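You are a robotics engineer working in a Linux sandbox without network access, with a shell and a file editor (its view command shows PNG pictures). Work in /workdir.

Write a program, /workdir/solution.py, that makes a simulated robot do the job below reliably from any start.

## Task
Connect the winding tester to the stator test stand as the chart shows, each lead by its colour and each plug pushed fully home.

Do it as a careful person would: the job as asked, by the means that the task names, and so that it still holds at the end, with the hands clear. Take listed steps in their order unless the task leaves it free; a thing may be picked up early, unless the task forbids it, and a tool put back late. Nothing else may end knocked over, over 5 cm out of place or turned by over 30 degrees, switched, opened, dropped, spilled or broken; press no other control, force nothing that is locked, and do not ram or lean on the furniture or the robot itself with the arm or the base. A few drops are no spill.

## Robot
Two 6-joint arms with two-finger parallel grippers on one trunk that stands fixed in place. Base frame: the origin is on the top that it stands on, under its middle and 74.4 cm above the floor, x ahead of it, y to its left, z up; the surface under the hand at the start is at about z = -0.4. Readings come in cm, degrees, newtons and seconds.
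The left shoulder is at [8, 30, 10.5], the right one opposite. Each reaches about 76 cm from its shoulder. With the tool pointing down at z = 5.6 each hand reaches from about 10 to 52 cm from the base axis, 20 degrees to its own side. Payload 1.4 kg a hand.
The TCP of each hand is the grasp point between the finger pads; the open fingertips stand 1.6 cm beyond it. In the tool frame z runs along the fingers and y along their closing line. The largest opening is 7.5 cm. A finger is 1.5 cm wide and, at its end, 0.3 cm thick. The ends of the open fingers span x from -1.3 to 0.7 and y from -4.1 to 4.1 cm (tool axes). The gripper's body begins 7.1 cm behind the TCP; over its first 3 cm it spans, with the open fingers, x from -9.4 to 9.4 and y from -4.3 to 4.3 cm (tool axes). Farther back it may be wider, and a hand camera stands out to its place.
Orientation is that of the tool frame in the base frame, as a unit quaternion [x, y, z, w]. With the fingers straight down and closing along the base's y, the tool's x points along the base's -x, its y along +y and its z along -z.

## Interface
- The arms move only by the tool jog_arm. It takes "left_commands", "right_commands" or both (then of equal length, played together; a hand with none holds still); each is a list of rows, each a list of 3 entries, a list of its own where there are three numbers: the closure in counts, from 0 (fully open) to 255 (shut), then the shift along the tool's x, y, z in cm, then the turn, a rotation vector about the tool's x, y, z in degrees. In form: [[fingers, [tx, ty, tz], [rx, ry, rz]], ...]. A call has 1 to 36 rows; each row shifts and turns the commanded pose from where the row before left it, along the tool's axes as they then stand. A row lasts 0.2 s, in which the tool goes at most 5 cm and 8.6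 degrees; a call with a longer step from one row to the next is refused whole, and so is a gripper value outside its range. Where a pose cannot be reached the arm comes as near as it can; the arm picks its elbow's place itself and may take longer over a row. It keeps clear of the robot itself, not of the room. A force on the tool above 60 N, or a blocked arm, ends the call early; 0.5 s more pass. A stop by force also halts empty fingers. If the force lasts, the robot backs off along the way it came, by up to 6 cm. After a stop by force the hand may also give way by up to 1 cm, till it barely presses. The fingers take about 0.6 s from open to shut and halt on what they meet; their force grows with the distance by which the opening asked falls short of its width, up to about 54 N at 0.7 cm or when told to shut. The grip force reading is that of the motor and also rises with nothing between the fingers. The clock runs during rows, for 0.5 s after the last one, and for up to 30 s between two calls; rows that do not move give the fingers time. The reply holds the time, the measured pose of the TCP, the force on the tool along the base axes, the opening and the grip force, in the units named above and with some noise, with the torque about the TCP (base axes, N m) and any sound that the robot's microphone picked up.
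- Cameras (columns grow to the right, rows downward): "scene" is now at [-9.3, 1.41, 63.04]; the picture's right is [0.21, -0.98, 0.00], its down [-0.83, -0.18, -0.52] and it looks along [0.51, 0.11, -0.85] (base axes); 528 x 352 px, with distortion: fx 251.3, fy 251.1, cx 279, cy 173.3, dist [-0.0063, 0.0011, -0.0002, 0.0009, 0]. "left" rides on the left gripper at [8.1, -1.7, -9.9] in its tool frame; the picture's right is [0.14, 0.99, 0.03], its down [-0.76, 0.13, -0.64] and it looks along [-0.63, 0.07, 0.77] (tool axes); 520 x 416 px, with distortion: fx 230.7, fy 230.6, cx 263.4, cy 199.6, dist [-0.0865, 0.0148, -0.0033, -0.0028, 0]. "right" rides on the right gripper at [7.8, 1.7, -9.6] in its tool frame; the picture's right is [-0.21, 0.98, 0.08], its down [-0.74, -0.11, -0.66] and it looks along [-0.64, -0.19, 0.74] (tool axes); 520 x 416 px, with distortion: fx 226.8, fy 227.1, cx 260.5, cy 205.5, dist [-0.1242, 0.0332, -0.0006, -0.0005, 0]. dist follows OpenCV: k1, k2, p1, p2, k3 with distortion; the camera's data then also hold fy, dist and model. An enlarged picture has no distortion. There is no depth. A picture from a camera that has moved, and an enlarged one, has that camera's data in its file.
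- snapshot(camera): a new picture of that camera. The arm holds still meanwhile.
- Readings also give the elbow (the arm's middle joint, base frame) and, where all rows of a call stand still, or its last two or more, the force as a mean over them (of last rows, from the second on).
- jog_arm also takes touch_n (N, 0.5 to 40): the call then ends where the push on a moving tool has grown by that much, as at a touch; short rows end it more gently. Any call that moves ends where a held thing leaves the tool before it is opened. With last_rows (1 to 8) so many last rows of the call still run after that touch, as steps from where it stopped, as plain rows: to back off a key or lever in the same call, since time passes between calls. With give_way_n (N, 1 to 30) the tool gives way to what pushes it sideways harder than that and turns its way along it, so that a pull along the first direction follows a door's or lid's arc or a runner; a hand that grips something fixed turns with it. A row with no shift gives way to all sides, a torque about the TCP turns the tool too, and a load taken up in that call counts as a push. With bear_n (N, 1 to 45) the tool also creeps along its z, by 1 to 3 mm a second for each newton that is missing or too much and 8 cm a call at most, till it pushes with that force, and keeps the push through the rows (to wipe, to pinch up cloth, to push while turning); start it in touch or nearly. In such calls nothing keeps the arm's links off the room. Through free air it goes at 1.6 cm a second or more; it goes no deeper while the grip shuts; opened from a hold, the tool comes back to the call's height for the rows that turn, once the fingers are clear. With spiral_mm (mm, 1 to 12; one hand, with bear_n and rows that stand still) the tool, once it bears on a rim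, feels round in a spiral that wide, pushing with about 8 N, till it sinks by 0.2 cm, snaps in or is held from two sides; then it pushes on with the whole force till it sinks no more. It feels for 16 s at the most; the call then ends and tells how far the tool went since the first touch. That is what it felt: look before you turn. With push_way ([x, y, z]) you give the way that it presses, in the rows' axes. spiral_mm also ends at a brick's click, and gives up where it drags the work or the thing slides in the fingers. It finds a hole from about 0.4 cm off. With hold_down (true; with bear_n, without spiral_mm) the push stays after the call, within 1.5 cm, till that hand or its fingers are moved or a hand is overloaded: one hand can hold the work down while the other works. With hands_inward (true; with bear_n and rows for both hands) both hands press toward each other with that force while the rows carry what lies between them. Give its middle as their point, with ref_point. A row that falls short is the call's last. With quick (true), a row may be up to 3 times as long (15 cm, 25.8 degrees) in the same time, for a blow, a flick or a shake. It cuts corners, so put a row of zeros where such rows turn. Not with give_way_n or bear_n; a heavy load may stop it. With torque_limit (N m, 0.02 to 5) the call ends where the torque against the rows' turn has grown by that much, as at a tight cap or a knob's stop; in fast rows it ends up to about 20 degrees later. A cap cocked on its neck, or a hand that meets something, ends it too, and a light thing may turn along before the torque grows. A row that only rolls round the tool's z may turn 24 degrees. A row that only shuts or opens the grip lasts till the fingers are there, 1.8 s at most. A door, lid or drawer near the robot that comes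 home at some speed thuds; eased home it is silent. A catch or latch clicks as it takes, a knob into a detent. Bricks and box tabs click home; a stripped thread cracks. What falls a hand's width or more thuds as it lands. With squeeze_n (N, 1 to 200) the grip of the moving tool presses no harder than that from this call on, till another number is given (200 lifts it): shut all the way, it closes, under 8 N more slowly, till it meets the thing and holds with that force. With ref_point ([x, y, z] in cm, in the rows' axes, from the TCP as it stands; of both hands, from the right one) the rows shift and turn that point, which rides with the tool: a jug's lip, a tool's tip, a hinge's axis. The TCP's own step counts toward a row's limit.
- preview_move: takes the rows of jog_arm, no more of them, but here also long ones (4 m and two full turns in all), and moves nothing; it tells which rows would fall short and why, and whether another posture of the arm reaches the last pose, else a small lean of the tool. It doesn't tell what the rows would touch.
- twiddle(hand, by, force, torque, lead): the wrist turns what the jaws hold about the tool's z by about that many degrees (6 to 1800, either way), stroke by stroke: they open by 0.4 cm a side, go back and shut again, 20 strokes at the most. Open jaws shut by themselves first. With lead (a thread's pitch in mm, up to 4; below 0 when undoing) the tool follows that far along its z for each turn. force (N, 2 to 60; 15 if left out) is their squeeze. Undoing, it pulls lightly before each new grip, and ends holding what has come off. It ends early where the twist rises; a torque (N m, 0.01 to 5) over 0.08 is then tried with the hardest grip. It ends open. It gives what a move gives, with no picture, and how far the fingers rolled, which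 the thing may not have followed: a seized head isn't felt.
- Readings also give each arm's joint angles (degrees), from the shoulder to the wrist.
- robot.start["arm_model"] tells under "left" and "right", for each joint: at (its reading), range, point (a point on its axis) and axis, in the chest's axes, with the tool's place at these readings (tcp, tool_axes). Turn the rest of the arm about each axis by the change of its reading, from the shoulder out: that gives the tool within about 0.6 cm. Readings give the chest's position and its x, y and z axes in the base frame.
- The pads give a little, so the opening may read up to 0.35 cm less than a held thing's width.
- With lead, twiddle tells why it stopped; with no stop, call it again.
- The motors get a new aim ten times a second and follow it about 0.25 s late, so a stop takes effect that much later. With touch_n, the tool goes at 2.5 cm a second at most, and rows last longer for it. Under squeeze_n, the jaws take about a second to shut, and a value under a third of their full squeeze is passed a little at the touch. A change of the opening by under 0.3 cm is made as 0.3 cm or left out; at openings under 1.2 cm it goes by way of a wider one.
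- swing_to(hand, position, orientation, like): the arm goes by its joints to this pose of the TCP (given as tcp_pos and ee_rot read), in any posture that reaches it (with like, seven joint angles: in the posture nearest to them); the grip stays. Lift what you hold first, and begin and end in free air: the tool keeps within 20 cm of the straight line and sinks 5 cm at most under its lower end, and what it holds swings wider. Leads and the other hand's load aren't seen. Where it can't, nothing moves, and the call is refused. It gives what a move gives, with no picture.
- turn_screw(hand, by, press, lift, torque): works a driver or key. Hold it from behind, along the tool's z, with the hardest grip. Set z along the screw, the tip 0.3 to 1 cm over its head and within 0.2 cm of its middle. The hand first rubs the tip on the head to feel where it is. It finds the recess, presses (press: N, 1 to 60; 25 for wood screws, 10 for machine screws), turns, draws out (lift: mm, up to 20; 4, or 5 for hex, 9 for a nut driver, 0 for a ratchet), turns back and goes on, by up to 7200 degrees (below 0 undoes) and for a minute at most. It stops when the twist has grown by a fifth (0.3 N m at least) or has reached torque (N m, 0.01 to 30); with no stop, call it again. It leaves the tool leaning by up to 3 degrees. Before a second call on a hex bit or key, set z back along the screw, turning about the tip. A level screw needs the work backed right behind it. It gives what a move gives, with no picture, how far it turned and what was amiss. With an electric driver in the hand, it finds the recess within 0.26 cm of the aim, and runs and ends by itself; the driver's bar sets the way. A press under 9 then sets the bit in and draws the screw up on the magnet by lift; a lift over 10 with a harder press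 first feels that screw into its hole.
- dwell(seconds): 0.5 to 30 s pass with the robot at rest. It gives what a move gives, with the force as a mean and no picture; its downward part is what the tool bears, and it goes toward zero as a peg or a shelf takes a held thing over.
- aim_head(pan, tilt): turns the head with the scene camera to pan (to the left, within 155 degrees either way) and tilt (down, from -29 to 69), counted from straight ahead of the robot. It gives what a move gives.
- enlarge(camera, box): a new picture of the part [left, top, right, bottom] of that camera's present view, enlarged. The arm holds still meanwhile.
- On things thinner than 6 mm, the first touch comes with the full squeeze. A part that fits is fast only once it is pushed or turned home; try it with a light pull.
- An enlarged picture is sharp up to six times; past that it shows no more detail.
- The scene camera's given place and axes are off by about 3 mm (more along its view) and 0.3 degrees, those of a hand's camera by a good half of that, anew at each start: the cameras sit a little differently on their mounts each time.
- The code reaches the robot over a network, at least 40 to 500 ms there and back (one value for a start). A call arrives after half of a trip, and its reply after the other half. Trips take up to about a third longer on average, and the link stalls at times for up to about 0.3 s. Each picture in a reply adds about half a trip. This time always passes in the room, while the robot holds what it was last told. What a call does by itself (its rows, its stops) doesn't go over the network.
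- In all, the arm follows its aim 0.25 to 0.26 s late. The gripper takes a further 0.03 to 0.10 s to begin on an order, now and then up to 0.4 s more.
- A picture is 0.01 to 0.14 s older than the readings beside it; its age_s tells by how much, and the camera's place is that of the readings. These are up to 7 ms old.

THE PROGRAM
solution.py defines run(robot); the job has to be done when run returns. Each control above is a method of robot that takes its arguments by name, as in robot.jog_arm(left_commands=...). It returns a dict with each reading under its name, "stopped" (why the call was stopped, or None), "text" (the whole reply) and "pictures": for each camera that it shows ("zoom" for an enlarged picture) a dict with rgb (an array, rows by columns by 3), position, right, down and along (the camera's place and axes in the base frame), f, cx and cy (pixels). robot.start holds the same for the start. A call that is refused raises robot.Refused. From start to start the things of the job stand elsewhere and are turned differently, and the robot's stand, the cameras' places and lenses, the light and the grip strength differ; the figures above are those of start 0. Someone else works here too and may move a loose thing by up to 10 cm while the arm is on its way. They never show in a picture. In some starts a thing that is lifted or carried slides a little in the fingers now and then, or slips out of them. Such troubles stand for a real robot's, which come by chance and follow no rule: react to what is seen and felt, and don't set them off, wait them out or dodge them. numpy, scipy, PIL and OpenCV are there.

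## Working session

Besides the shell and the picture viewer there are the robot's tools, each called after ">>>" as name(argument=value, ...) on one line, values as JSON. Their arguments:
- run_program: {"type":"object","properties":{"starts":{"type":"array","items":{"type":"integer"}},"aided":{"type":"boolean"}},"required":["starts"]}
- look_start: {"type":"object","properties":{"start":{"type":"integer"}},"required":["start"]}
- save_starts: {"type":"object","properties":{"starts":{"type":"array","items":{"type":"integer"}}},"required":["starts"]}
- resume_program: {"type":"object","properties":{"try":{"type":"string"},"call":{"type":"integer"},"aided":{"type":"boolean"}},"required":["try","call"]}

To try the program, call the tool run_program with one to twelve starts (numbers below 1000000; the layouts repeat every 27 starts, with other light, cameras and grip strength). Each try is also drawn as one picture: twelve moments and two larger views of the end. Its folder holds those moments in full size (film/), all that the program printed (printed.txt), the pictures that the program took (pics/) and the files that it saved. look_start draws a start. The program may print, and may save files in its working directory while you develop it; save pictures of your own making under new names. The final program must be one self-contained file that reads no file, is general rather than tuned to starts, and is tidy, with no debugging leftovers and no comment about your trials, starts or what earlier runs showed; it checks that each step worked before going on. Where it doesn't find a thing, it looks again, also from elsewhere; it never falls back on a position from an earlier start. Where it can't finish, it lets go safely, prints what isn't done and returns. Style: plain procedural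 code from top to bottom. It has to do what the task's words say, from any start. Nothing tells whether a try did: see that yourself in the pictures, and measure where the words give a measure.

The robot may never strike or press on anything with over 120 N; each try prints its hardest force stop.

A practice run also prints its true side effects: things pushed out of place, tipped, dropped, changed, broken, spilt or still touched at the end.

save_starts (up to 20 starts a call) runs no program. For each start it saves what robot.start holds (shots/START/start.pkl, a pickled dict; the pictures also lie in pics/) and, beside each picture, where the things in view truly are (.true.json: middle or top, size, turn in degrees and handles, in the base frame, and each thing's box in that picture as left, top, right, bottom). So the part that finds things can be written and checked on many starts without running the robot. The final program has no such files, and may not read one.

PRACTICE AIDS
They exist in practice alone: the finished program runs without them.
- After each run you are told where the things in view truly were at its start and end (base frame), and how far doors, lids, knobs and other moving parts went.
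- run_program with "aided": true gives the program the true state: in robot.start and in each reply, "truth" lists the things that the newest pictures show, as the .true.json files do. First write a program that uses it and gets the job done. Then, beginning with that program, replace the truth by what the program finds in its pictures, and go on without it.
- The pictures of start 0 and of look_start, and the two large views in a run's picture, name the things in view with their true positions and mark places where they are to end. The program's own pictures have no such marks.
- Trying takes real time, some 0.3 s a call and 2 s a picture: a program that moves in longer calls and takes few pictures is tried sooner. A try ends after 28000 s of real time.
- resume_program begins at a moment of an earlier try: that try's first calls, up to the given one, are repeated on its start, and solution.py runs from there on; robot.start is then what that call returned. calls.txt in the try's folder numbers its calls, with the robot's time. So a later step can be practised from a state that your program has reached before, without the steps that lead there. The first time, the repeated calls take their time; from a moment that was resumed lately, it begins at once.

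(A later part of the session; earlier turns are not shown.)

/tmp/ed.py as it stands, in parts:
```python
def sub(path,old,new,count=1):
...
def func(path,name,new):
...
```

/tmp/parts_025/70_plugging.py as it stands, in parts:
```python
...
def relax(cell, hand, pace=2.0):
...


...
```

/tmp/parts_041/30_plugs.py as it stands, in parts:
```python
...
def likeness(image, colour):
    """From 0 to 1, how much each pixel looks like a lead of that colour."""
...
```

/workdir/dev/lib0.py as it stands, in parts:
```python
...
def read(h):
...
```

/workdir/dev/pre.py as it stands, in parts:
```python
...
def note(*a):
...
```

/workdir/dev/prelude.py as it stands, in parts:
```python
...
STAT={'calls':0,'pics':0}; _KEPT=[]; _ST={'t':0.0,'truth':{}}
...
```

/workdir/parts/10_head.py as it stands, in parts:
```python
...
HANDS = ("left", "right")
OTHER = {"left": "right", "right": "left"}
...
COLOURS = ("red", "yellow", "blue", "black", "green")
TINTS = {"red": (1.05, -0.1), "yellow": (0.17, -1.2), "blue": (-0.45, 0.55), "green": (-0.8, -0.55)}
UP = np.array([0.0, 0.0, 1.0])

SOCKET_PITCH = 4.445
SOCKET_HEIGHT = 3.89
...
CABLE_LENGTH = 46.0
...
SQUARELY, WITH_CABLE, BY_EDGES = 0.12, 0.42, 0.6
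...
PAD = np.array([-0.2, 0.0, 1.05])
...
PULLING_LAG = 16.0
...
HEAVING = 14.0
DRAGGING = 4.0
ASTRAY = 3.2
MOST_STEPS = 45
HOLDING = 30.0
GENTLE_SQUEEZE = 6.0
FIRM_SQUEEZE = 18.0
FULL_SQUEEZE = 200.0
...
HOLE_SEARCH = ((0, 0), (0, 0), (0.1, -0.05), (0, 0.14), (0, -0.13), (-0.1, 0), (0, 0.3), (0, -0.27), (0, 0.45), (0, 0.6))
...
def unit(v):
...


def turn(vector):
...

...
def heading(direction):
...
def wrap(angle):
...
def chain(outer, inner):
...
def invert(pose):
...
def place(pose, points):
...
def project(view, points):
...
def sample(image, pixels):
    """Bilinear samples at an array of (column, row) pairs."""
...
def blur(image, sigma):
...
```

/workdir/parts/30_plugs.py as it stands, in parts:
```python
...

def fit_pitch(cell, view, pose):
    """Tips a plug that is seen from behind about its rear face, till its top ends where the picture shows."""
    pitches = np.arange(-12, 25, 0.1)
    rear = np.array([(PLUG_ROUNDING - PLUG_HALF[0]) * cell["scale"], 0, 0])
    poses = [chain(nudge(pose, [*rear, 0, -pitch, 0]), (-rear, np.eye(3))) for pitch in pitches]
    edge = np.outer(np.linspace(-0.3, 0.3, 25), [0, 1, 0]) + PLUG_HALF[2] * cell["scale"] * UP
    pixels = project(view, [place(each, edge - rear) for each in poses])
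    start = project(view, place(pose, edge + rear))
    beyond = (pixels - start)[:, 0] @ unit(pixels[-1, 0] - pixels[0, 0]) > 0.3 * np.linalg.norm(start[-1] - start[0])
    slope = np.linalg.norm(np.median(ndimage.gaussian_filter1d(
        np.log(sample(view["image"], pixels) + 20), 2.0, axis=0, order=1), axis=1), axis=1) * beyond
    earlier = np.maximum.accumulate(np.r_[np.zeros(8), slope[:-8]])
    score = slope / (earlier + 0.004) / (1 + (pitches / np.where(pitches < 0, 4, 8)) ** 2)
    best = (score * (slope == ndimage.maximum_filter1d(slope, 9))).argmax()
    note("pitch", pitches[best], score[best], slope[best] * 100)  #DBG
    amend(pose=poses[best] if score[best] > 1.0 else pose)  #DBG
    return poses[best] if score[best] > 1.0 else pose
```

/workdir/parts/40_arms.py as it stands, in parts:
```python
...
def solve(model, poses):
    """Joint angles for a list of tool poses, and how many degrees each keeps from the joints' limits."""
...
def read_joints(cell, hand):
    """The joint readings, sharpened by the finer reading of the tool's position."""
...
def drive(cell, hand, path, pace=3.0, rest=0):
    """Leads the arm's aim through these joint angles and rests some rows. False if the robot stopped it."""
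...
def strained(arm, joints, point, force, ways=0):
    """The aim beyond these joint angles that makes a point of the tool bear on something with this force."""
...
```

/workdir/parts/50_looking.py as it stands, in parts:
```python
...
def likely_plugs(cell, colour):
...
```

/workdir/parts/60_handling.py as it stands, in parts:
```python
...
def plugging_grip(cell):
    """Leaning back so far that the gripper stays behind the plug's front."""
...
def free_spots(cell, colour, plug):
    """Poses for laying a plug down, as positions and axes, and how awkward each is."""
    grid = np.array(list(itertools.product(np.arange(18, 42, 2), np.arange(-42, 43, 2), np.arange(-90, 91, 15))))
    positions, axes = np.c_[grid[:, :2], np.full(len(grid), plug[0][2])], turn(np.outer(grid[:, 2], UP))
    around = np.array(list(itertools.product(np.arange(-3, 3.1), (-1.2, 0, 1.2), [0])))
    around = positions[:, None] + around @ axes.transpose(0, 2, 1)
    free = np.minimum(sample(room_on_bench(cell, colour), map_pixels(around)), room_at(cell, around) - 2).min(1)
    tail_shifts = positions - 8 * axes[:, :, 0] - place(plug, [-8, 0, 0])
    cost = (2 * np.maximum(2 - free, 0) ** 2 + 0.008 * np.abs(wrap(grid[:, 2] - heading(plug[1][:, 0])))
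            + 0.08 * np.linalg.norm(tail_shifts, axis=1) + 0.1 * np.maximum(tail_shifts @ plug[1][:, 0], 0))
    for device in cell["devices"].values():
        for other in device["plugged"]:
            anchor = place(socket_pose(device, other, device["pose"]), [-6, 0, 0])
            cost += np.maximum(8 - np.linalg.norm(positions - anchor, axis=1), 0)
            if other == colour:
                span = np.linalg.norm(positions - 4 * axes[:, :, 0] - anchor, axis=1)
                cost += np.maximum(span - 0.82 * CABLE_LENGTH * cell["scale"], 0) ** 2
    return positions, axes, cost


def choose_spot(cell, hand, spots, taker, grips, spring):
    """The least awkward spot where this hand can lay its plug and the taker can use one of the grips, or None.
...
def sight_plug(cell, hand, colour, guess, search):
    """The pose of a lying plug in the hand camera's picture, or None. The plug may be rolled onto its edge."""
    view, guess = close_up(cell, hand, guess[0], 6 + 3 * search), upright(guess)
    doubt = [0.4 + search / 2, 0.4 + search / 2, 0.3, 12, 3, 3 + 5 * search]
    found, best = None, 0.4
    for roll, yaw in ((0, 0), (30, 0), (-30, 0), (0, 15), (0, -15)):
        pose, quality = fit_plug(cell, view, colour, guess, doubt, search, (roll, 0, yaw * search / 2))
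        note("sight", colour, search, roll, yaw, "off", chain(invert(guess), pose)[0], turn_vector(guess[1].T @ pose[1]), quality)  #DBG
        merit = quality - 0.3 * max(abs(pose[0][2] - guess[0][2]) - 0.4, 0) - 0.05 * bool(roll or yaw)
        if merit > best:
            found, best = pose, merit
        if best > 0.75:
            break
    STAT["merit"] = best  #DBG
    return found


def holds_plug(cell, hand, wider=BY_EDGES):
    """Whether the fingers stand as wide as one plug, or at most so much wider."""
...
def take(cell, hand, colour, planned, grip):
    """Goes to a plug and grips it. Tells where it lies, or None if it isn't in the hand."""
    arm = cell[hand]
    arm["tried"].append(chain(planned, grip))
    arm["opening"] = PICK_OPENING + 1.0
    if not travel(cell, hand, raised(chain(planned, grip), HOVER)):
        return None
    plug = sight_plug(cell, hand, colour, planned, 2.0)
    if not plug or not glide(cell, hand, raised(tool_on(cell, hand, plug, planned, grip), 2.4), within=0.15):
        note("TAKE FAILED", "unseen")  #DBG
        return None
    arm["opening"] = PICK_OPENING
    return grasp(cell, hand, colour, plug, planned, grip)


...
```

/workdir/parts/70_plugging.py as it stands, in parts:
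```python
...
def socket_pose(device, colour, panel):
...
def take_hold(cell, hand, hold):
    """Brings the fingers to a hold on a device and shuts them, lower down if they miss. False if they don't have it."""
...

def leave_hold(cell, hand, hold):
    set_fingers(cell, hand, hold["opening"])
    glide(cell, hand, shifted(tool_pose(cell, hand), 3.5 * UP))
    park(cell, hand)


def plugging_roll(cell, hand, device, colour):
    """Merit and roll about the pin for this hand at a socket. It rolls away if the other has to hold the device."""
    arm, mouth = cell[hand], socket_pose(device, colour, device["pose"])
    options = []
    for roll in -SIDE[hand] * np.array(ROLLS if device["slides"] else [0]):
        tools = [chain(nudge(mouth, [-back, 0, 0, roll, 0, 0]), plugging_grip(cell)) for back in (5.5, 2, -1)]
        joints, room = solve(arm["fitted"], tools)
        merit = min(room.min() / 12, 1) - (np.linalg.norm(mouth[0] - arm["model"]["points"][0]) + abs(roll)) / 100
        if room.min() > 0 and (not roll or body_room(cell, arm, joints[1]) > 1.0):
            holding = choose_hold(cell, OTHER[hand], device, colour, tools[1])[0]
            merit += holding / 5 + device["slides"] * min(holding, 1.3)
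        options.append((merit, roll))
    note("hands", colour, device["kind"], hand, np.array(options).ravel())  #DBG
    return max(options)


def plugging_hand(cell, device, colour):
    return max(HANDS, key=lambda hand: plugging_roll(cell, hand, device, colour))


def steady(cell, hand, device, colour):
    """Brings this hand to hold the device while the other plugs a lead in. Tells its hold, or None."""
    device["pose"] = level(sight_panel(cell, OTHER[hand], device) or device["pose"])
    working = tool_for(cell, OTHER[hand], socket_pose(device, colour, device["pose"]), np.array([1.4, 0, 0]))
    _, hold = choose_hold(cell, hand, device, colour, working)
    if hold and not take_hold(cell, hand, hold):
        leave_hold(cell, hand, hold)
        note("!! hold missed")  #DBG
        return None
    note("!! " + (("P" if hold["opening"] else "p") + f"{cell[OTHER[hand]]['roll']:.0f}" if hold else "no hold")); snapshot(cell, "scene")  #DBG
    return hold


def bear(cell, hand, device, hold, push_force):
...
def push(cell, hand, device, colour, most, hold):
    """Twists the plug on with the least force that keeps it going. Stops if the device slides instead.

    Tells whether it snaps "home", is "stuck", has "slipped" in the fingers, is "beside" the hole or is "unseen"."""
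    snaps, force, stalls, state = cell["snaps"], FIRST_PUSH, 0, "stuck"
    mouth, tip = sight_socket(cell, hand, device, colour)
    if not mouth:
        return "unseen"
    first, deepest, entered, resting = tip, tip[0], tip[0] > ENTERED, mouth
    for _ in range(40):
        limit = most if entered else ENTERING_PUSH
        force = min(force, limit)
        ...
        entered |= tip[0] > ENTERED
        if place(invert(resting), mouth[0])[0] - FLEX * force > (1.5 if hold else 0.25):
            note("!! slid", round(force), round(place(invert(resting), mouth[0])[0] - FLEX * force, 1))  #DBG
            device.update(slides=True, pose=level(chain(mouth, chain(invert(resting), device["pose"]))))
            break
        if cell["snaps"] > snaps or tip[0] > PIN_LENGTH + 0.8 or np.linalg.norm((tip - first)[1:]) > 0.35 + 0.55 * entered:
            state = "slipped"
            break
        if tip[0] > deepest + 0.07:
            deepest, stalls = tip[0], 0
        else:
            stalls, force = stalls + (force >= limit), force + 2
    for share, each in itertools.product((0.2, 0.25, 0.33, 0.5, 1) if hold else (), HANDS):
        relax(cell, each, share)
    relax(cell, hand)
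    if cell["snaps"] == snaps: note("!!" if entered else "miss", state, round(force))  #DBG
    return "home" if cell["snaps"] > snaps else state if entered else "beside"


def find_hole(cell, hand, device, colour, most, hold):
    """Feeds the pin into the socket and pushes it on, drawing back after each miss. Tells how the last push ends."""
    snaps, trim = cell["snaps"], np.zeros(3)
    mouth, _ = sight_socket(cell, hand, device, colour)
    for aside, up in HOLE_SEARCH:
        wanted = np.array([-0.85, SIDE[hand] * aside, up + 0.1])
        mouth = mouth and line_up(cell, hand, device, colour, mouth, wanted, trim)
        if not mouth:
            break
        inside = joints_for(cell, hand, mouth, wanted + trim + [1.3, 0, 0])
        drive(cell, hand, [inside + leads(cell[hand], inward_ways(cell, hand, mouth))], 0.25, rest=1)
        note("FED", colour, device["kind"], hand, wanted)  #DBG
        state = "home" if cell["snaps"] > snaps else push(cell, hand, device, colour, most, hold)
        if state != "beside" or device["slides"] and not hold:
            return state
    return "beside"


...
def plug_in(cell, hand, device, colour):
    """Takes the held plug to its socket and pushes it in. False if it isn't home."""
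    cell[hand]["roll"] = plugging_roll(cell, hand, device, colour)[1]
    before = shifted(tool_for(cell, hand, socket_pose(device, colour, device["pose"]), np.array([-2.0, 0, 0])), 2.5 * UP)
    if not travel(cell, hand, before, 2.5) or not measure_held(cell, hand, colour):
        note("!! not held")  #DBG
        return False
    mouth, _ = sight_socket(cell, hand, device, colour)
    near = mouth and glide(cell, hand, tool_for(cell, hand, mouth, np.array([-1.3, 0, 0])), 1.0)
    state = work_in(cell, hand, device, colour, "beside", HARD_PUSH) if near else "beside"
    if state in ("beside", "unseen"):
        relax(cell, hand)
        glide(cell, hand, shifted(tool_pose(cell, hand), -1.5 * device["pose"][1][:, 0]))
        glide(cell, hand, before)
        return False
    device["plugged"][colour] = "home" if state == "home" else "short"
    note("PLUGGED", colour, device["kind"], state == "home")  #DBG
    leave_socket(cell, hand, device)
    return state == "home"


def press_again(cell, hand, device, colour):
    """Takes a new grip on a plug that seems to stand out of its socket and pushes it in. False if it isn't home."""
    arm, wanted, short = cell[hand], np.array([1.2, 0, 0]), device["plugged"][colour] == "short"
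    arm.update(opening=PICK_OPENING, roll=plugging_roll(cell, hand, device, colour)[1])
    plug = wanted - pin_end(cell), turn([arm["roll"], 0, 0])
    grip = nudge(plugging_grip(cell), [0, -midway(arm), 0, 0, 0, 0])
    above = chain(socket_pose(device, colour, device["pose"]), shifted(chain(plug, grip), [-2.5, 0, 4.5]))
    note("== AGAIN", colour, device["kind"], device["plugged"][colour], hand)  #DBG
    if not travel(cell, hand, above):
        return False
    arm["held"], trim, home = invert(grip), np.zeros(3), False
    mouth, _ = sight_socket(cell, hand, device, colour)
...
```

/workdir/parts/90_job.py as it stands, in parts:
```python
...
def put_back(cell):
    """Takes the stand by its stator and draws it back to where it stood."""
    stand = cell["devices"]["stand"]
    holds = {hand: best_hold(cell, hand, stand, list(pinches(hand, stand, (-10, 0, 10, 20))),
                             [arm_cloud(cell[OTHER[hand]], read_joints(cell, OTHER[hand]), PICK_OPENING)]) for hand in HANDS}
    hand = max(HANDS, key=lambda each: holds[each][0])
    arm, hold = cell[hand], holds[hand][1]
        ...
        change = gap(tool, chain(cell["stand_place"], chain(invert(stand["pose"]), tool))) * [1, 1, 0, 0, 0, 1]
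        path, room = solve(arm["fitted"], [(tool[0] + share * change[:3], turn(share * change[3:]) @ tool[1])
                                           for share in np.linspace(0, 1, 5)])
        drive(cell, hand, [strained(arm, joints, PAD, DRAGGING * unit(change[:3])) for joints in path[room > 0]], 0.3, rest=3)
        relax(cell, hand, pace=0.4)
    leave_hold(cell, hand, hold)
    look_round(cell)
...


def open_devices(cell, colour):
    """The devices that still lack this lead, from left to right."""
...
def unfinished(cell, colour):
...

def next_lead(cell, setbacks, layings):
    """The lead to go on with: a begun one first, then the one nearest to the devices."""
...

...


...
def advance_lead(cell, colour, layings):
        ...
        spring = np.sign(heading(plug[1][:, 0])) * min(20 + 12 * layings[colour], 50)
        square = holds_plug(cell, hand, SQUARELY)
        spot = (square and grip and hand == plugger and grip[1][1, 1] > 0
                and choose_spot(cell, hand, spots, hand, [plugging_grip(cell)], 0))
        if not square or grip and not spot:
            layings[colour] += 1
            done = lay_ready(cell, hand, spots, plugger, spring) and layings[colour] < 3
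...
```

```bash
cd /workdir && cp -r parts /tmp/parts_042 && cat > /tmp/e43.py <<'EOF'
exec(open('/workdir/dev/ed.py').read())
# 1 hand choice
func('70_plugging.py','plugging_hand','''def plugging_hand(cell, device, colour):
    """The hand for a socket. Only for a plug that is already in it does a hold for the other hand come first."""
    device = {**device, "slides": colour in device["plugged"]}
    return max(HANDS, key=lambda hand: plugging_roll(cell, hand, device, colour))
''')
sub('70_plugging.py','''roll=plugging_roll(cell, hand, device, colour)[1])''','''roll=plugging_roll(cell, hand, device, colour, True)[1])''')
sub('70_plugging.py','''    cell[hand]["roll"] = plugging_roll(cell, hand, device, colour)[1]''','''    cell[hand]["roll"] = plugging_roll(cell, hand, device, colour, device["slides"])[1]''')
sub('70_plugging.py','''    device = {**device, "slides": colour in device["plugged"]}
    return max(HANDS, key=lambda hand: plugging_roll(cell, hand, device, colour))''','''    return max(HANDS, key=lambda hand: plugging_roll(cell, hand, device, colour, colour in device["plugged"]))''')
sub('70_plugging.py','def plugging_roll(cell, hand, device, colour):','def plugging_roll(cell, hand, device, colour, steadied):')
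sub('70_plugging.py','It rolls away if the other has to hold the device.','If the device is to be steadied, it makes room.')
sub('70_plugging.py','ROLLS if device["slides"] else','ROLLS if steadied else')
sub('70_plugging.py','holding / 5 + device["slides"] * min','holding / 5 + steadied * min')
# 2 unheld entering
sub('70_plugging.py','''    snaps, trim = cell["snaps"], np.zeros(3)
''','''    snaps, trim, slides = cell["snaps"], np.zeros(3), device["slides"]
''')
sub('70_plugging.py','''    for aside, up in HOLE_SEARCH:
''','''    for aside, up in HOLE_SEARCH[:5] if slides and not hold else HOLE_SEARCH:
''')
sub('70_plugging.py','''        if state != "beside" or device["slides"] and not hold:
''','''        if state != "beside" or device["slides"] != slides:
''')
sub('70_plugging.py','''        if tip[0] > deepest + 0.07:
''','''        if entered and device["slides"] and not hold:
            break
        if tip[0] > deepest + 0.07:
''')
sub('70_plugging.py','''    for share, each in itertools.product((0.2, 0.25, 0.33, 0.5, 1) if hold else (), HANDS):
        relax(cell, each, share)
    relax(cell, hand)
    if cell["snaps"] == snaps: note("!!" if entered else "miss", state, round(force))  #DBG
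    return "home" if cell["snaps"] > snaps else state if entered else "beside"
''','''    for less in np.arange(force - 2, RESTING_HOLD - 1, -2) if hold else ():
        relax(cell, hand, 2 / (less + 2))
        bear(cell, OTHER[hand], device, hold, less)
    relax(cell, hand)
    if cell["snaps"] == snaps: note("!!" if entered else "miss", state, round(force))  #DBG
    if cell["snaps"] > snaps:
        return "home"
    return state if entered else "beside" if deepest > -0.35 else "lost"
''')
sub('70_plugging.py','''    Tells whether it snaps "home", is "stuck", has "slipped" in the fingers, is "beside" the hole or is "unseen"."""''',
'''    Tells whether it snaps "home", is "stuck", has "slipped" in the fingers or is "beside" the hole.
    It is "lost" if the panel isn't seen or the pin doesn't get to it."""''')
sub('70_plugging.py','"unseen"','"lost"',2)
# 3 continuous bearing
sub('70_plugging.py','''    if hold and not take_hold(cell, hand, hold):
''','''    if hold and not (take_hold(cell, hand, hold) and bear(cell, hand, device, hold, RESTING_HOLD)):
''')
sub('70_plugging.py','''def leave_hold(cell, hand, hold):
''','''def leave_hold(cell, hand, hold):
    relax(cell, hand, pace=1.0)
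''')
sub('10_head.py','HOLDING = 30.0\n','HOLDING = 30.0\nRESTING_HOLD = 3.0\n')
# 4 put back
sub('90_job.py','''        path, room = solve(arm["fitted"], [(tool[0] + share * change[:3], turn(share * change[3:]) @ tool[1])
                                           for share in np.linspace(0, 1, 5)])
        drive(cell, hand, [strained(arm, joints, PAD, DRAGGING * unit(change[:3])) for joints in path[room > 0]], 0.3, rest=3)
        relax(cell, hand, pace=0.4)
''','''        goal = solve(arm["fitted"], [(tool[0] + change[:3], turn(change[3:]) @ tool[1])])[0][0]
        for _ in range(7):
            missing = goal - read_joints(cell, hand)
            aim = np.clip(arm["aim"] + 0.7 * missing, goal - PULLING_LAG, goal + PULLING_LAG)
            if np.abs(missing).max() < 2.0 or not drive(cell, hand, [aim], 0.4, rest=2):
                break
''')
sub('10_head.py','DRAGGING = 4.0\n','')
# 5 spots
sub('60_handling.py','''    """Poses for laying a plug down, as positions and axes, and how awkward each is."""''',
'''    """Poses for laying a plug down, as positions and axes, and how awkward each is.

    A plug that is pushed straight back along its cable would throw it into a loop."""''')
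sub('60_handling.py','''    cost = (2 * np.maximum(2 - free, 0) ** 2 + 0.008 * np.abs(wrap(grid[:, 2] - heading(plug[1][:, 0])))
            + 0.08 * np.linalg.norm(tail_shifts, axis=1) + 0.1 * np.maximum(tail_shifts @ plug[1][:, 0], 0))
''','''    pulled, straight = tail_shifts @ plug[1][:, 0], np.maximum(axes[:, :, 0] @ plug[1][:, 0], 0)
    cost = (2 * np.maximum(2 - free, 0) ** 2 + 0.008 * np.abs(wrap(grid[:, 2] - heading(plug[1][:, 0])))
            + 0.08 * np.linalg.norm(tail_shifts, axis=1) + 0.1 * np.maximum(pulled, 0)
            + 0.2 * np.maximum(-pulled - 5, 0) * straight)
''')
# 6 reversed plugs
sub('30_plugs.py','''def fit_pitch(cell, view, pose):''','''def turned_round(view, colour, pose):
    """Whether the plug's tapering tail shows where its pin is taken to be."""
    shown = likeness(blur(view["image"], 1.0), colour).astype(np.float32)
    beyond = np.array(list(itertools.product((2.1, 2.4, 2.7), (-0.25, 0, 0.25), [0])))
    ahead, behind = (sample(shown, project(view, place(pose, way * beyond))).mean() for way in (1, -1))
    return ahead > behind + 0.5


def fit_pitch(cell, view, pose):''')
sub('60_handling.py','''    STAT["merit"] = best  #DBG
    return found
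''','''    STAT["merit"] = best  #DBG
    return chain(found, HALF_TURN) if found and search > 1 and turned_round(view, colour, found) else found
''')
sub('60_handling.py','''    plug = sight_plug(cell, hand, colour, planned, 2.0)
''','''    plug = sight_plug(cell, hand, colour, planned, 2.0)
    if plug and plug[1][:, 0] @ planned[1][:, 0] < 0:
        note("!! reversed")  #DBG
        planned, grip = chain(planned, HALF_TURN), chain(HALF_TURN, grip)
''')
sub('10_head.py','UP = np.array([0.0, 0.0, 1.0])\n','UP = np.array([0.0, 0.0, 1.0])\nHALF_TURN = np.zeros(3), np.diag([-1.0, -1.0, 1.0])\n')
sub('90_job.py','''        square = holds_plug(cell, hand, SQUARELY)
        spot = (square and grip and hand == plugger and grip[1][1, 1] > 0
                and choose_spot(cell, hand, spots, hand, [plugging_grip(cell)], 0))
        if not square or grip and not spot:
''','''        usable = hand == plugger and holds_plug(cell, hand, SQUARELY) and cell[hand]["held"][1][1, 1] > 0
        spot = usable and grip and choose_spot(cell, hand, spots, hand, [plugging_grip(cell)], 0)
        if not usable or grip and not spot:
''')
# 7 order
func('90_job.py','next_lead','''def hanging_loop(cell, colour):
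    """Points along the loop in which a lead will lie once it is connected, and its slack."""
    first, last = (socket_pose(device, colour, device["pose"]) for device in cell["devices"].values())
    slack = CABLE_LENGTH - np.linalg.norm(first[0] - last[0])
    out, share = [-12 - slack / 2, 0, 0], np.linspace(0, 1, 40)
    weights = np.stack([(1 - share) ** 3, 3 * share * (1 - share) ** 2, 3 * share ** 2 * (1 - share), share ** 3], -1)
    return weights @ [first[0], place(first, out), place(last, out), last[0]], slack


def next_lead(cell, setbacks, layings):
    """The lead to go on with: a begun one first, then one near the devices whose loop buries no loose plugs."""
    left = [colour for colour in COLOURS if unfinished(cell, colour) and setbacks[colour] < MOST_SETBACKS]
    plugs = {colour: [pose[0] for _, pose in likely_plugs(cell, colour)[:len(open_devices(cell, colour))]]
             for colour in left}

    def buries(colour, other):
        loop, _ = hanging_loop(cell, colour)
        return sum(np.exp(-np.sum((loop - plug)[:, :2] ** 2, axis=1).min() / 20) for plug in plugs[other])

    def rank(colour):
        count = len(open_devices(cell, colour))
        ahead = max((place(invert(device["pose"]), plug)[0] + plug[0]
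                     for plug in plugs[colour] for device in cell["devices"].values()), default=0)
        harm = sum(buries(colour, other) - buries(other, colour) for other in left)
        return (setbacks[colour] // (6 if count == 1 else 3), count, not layings[colour],
                harm - ahead / 50 - hanging_loop(cell, colour)[1] / 40)

    return min(left, key=rank, default=None)
''')
sub('10_head.py','MOST_STEPS = 45\n','MOST_STEPS = 45\nMOST_SETBACKS = 12\n')
EOF
python3 /tmp/e43.py && sed -n '/^def put_back/,/^def open_dev/p' parts/90_job.py | grep -v DBG
```

```text
def put_back(cell):
    """Takes the stand by its stator and draws it back to where it stood."""
    stand = cell["devices"]["stand"]
    holds = {hand: best_hold(cell, hand, stand, list(pinches(hand, stand, (-10, 0, 10, 20))),
                             [arm_cloud(cell[OTHER[hand]], read_joints(cell, OTHER[hand]), PICK_OPENING)]) for hand in HANDS}
    hand = max(HANDS, key=lambda each: holds[each][0])
    arm, hold = cell[hand], holds[hand][1]
    if not hold:
        return
    if take_hold(cell, hand, hold):
        tool = tool_pose(cell, hand)
        change = gap(tool, chain(cell["stand_place"], chain(invert(stand["pose"]), tool))) * [1, 1, 0, 0, 0, 1]
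        goal = solve(arm["fitted"], [(tool[0] + change[:3], turn(change[3:]) @ tool[1])])[0][0]
        for _ in range(7):
            missing = goal - read_joints(cell, hand)
            aim = np.clip(arm["aim"] + 0.7 * missing, goal - PULLING_LAG, goal + PULLING_LAG)
            if np.abs(missing).max() < 2.0 or not drive(cell, hand, [aim], 0.4, rest=2):
                break
    leave_hold(cell, hand, hold)
    look_round(cell)


def open_devices(cell, colour):
```

```bash
cd /workdir && wc -l parts/*.py && cat parts/90_job.py
```

```text
   213 parts/10_head.py
   173 parts/20_panels.py
   200 parts/30_plugs.py
   366 parts/40_arms.py
   166 parts/50_looking.py
    84 parts/55_chart.py
   300 parts/60_handling.py
   374 parts/70_plugging.py
   146 parts/80_freeing.py
   213 parts/90_job.py
  2235 total
# ---------------------------------------------------------------- the job

def standing_out(cell, device, colour, view):
    """How far a plug stands out of its socket in a view of the panel, or None if it isn't there."""
    home = socket_places(device)[device["sockets"][colour]] - [PLUG_HALF[0] * cell["scale"], 0, 0], np.eye(3)
    pose, quality = max((fit_plug(cell, view, colour, shifted(home, [-out, 0, 0]), [0.4, 0.03, 0.01, 8, 0.5, 0.5], 0.2,
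                                  front=0.3) for out in (0.0, 0.5, 1.0)), key=lambda fit: fit[1])
    note("seat", device["kind"], colour, device["plugged"][colour], home[0][0] - pose[0][0], quality)  #DBG
    return home[0][0] - pose[0][0] if quality > 0.12 else None


def look_round(cell):
    """With the hands out of the way, sees where the devices and the leads now are. Gives a view of each panel."""
    for hand in HANDS:
        park(cell, hand)
    views = [follow_device(cell, device) for device in cell["devices"].values()]
    map_leads(cell)
    return views


def check_seats(cell):
    """Looks at the plugs that have snapped home and doubts those that no longer look it."""
    for device, view in zip(cell["devices"].values(), look_round(cell)):
        for colour, state in device["plugged"].items() if view else ():
            out = standing_out(cell, device, colour, view)
            if state == "home" and (loose_plugs(cell, colour, 1, 1.55) if out is None else out > 0.4):
                note("!! DOUBT", colour, device["kind"], out)  #DBG
                device["plugged"][colour] = "doubted"


def stand_astray(cell):
    """Whether the stand has slid or turned a good part of what is allowed."""
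    stand = cell["devices"]["stand"]
    change = gap(*(nudge(pose, [DEVICE_DEPTH / 2, 0, 0, 0, 0, 0]) for pose in (stand["pose"], cell["stand_place"])))
    return np.linalg.norm(change[:2]) > ASTRAY or abs(change[5]) > 6 * ASTRAY


def put_back(cell):
    """Takes the stand by its stator and draws it back to where it stood."""
    stand = cell["devices"]["stand"]
    holds = {hand: best_hold(cell, hand, stand, list(pinches(hand, stand, (-10, 0, 10, 20))),
                             [arm_cloud(cell[OTHER[hand]], read_joints(cell, OTHER[hand]), PICK_OPENING)]) for hand in HANDS}
    hand = max(HANDS, key=lambda each: holds[each][0])
    arm, hold = cell[hand], holds[hand][1]
    note("== BACK", hand, bool(hold), gap(stand["pose"], cell["stand_place"])[[0, 1, 5]].round(1))  #DBG
    if not hold:
        return
    if take_hold(cell, hand, hold):
        tool = tool_pose(cell, hand)
        change = gap(tool, chain(cell["stand_place"], chain(invert(stand["pose"]), tool))) * [1, 1, 0, 0, 0, 1]
        goal = solve(arm["fitted"], [(tool[0] + change[:3], turn(change[3:]) @ tool[1])])[0][0]
        for _ in range(7):
            missing = goal - read_joints(cell, hand)
            aim = np.clip(arm["aim"] + 0.7 * missing, goal - PULLING_LAG, goal + PULLING_LAG)
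            if np.abs(missing).max() < 2.0 or not drive(cell, hand, [aim], 0.4, rest=2):
                break
    leave_hold(cell, hand, hold)
    look_round(cell)
    note("!! back", gap(stand["pose"], cell["stand_place"])[[0, 1, 5]].round(1))  #DBG


def open_devices(cell, colour):
    """The devices that still lack this lead, from left to right."""
    return sorted((device for device in cell["devices"].values() if colour not in device["plugged"]),
                  key=lambda device: -device["pose"][0][1])


def unfinished(cell, colour):
    return [device for device in cell["devices"].values() if device["plugged"].get(colour) not in ("home", "proved")]


def hanging_loop(cell, colour):
    """Points along the loop in which a lead will lie once it is connected, and its slack."""
    first, last = (socket_pose(device, colour, device["pose"]) for device in cell["devices"].values())
    slack = CABLE_LENGTH - np.linalg.norm(first[0] - last[0])
    out, share = [-12 - slack / 2, 0, 0], np.linspace(0, 1, 40)
    weights = np.stack([(1 - share) ** 3, 3 * share * (1 - share) ** 2, 3 * share ** 2 * (1 - share), share ** 3], -1)
    return weights @ [first[0], place(first, out), place(last, out), last[0]], slack


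def next_lead(cell, setbacks, layings):
    """The lead to go on with: a begun one first, then one near the devices whose loop buries no loose plugs."""
    left = [colour for colour in COLOURS if unfinished(cell, colour) and setbacks[colour] < MOST_SETBACKS]
    plugs = {colour: [pose[0] for _, pose in likely_plugs(cell, colour)[:len(open_devices(cell, colour))]]
             for colour in left}

    def buries(colour, other):
        loop, _ = hanging_loop(cell, colour)
        return sum(np.exp(-np.sum((loop - plug)[:, :2] ** 2, axis=1).min() / 20) for plug in plugs[other])

    def rank(colour):
        count = len(open_devices(cell, colour))
        ahead = max((place(invert(device["pose"]), plug)[0] + plug[0]
                     for plug in plugs[colour] for device in cell["devices"].values()), default=0)
        harm = sum(buries(colour, other) - buries(other, colour) for other in left)
        return (setbacks[colour] // (6 if count == 1 else 3), count, not layings[colour],
                harm - ahead / 50 - hanging_loop(cell, colour)[1] / 40)

    return min(left, key=rank, default=None)


def plan_end(cell, device, colour, plug):
    """Merit, picking hand, grip and plugging hand for one end of a lead. The grip is None for the plugging grip."""
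    plugger = plugging_hand(cell, device, colour)
    if ready_to_plug(cell, plugger, colour, plug):
        return np.inf, plugger, None, plugger
    return *(choose_grip(cell, [plugger, OTHER[plugger]], colour, plug) or (-np.inf, None, None)), plugger


def advance_lead(cell, colour, layings):
    """Plugs one end of a lead in, or lays it ready for that. False if neither came off."""
    for device in unfinished(cell, colour):
        if colour in device["plugged"]:
            return press_again(cell, plugging_hand(cell, device, colour), device, colour)
    devices = open_devices(cell, colour)
    plugs = sorted(seek_plugs(cell, colour, len(devices)), key=lambda plug: -plug[0][1])
    if len(plugs) < len(devices):
        devices = [min(devices, key=lambda device: abs(device["pose"][0][1] - plug[0][1])) for plug in plugs]
    plans = [(*plan_end(cell, device, colour, plug), device, plug) for device, plug in zip(devices, plugs)]
    _, hand, grip, plugger, device, plug = max(plans, key=lambda plan: plan[0], default=[None] * 6)
    if not hand:
        note("!! no way", colour, len(plugs))  #DBG
        tug_lead(cell, colour)
        return False
    note("== PLUG", colour, device["kind"], hand, plugger, "direct" if not grip else "flip" if grip[1][1, 1] < 0 else "fwd")  #DBG
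    done = False
    plug = take(cell, hand, colour, plug, grip or plugging_grip(cell))
    if plug:
        slip_out(cell, hand, colour, plug)
    if plug and lift(cell, hand):
        spots = free_spots(cell, colour, plug)
        spring = np.sign(heading(plug[1][:, 0])) * min(20 + 12 * layings[colour], 50)
        usable = hand == plugger and holds_plug(cell, hand, SQUARELY) and cell[hand]["held"][1][1, 1] > 0
        spot = usable and grip and choose_spot(cell, hand, spots, hand, [plugging_grip(cell)], 0)
        if not usable or grip and not spot:
            layings[colour] += 1
            done = lay_ready(cell, hand, spots, plugger, spring) and layings[colour] < 3
        elif not grip or set_down(cell, hand, spot) and tip_back(cell, hand, colour) and lift(cell, hand):
            layings[colour] = 0
            done = plug_in(cell, hand, device, colour)
            if cell[hand]["held"] and holds_plug(cell, hand):
                lay_ready(cell, hand, spots, plugger, spring)
    let_go(cell, hand)
    return done


def learn_work_place(cell):
    """Finds the devices, reads the chart and learns where the hands truly are. Tells what is amiss, or None."""
    if not survey_devices(cell):
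        return "the tester and the test stand were not both found"
    if not read_chart(cell):
        return "the chart could not be read"
    for hand in HANDS:
        cell[hand]["sightings"] = []
        placed = calibrate(cell, hand) or calibrate(cell, hand)
        park(cell, hand)
        if not placed:
            return f"the {hand} hand's camera did not find the panels"
    return None


def free_leads(cell):
    """Draws out any lead that a device stands on. True if there was one, so that the device now stands otherwise."""
    for count in range(4):
        look_round(cell)
        pinned = pinned_lead(cell)
        if not pinned or count == 3:
            return count > 0
        pull_free(cell, *pinned)


def connect_leads(cell):
    """Goes from lead to lead, with a look round after each step, till all are home or none can be helped."""
    setbacks, layings, returns = dict.fromkeys(COLOURS, 0), dict.fromkeys(COLOURS, 0), 0
    for _ in range(MOST_STEPS):
        look_round(cell)
        if stand_astray(cell) and returns < 4:
            put_back(cell)
            returns += 1
        if not next_lead(cell, setbacks, layings):
            check_seats(cell)
        colour = next_lead(cell, setbacks, layings)
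        if checkpoint(cell) or sum(setbacks.values()) > 13: break  #DBG
        if not colour:
            break
        if not advance_lead(cell, colour, layings):
            note("SETBACK", colour)  #DBG
            setbacks[colour] += 1
            if setbacks[colour] % 3 == 0 and open_devices(cell, colour):
                look_round(cell)
                tug_lead(cell, colour)
        elif not layings[colour]:
            for hand in HANDS:
                cell[hand]["tried"] = []
    for hand in HANDS:
        park(cell, hand)


def run(robot):
    cell = {"robot": robot, "reply": robot.start, "table": -0.55, "devices": {}, "snaps": 0,
            "lenses": {camera: as_view(picture) for camera, picture in robot.start["pictures"].items()}}
    for hand in HANDS:
        cell[hand] = new_arm(robot.start, hand)
    for hand in HANDS:
        park(cell, hand)
    amiss = learn_work_place(cell) or free_leads(cell) and learn_work_place(cell)
    if amiss:
        print(f"Not done: no lead is connected, because {amiss}.")
        return
    connect_leads(cell)
    for colour in COLOURS:
        for device in unfinished(cell, colour):
            print(f"Not done: the {colour} lead is not home in the {device['kind']}.")
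```

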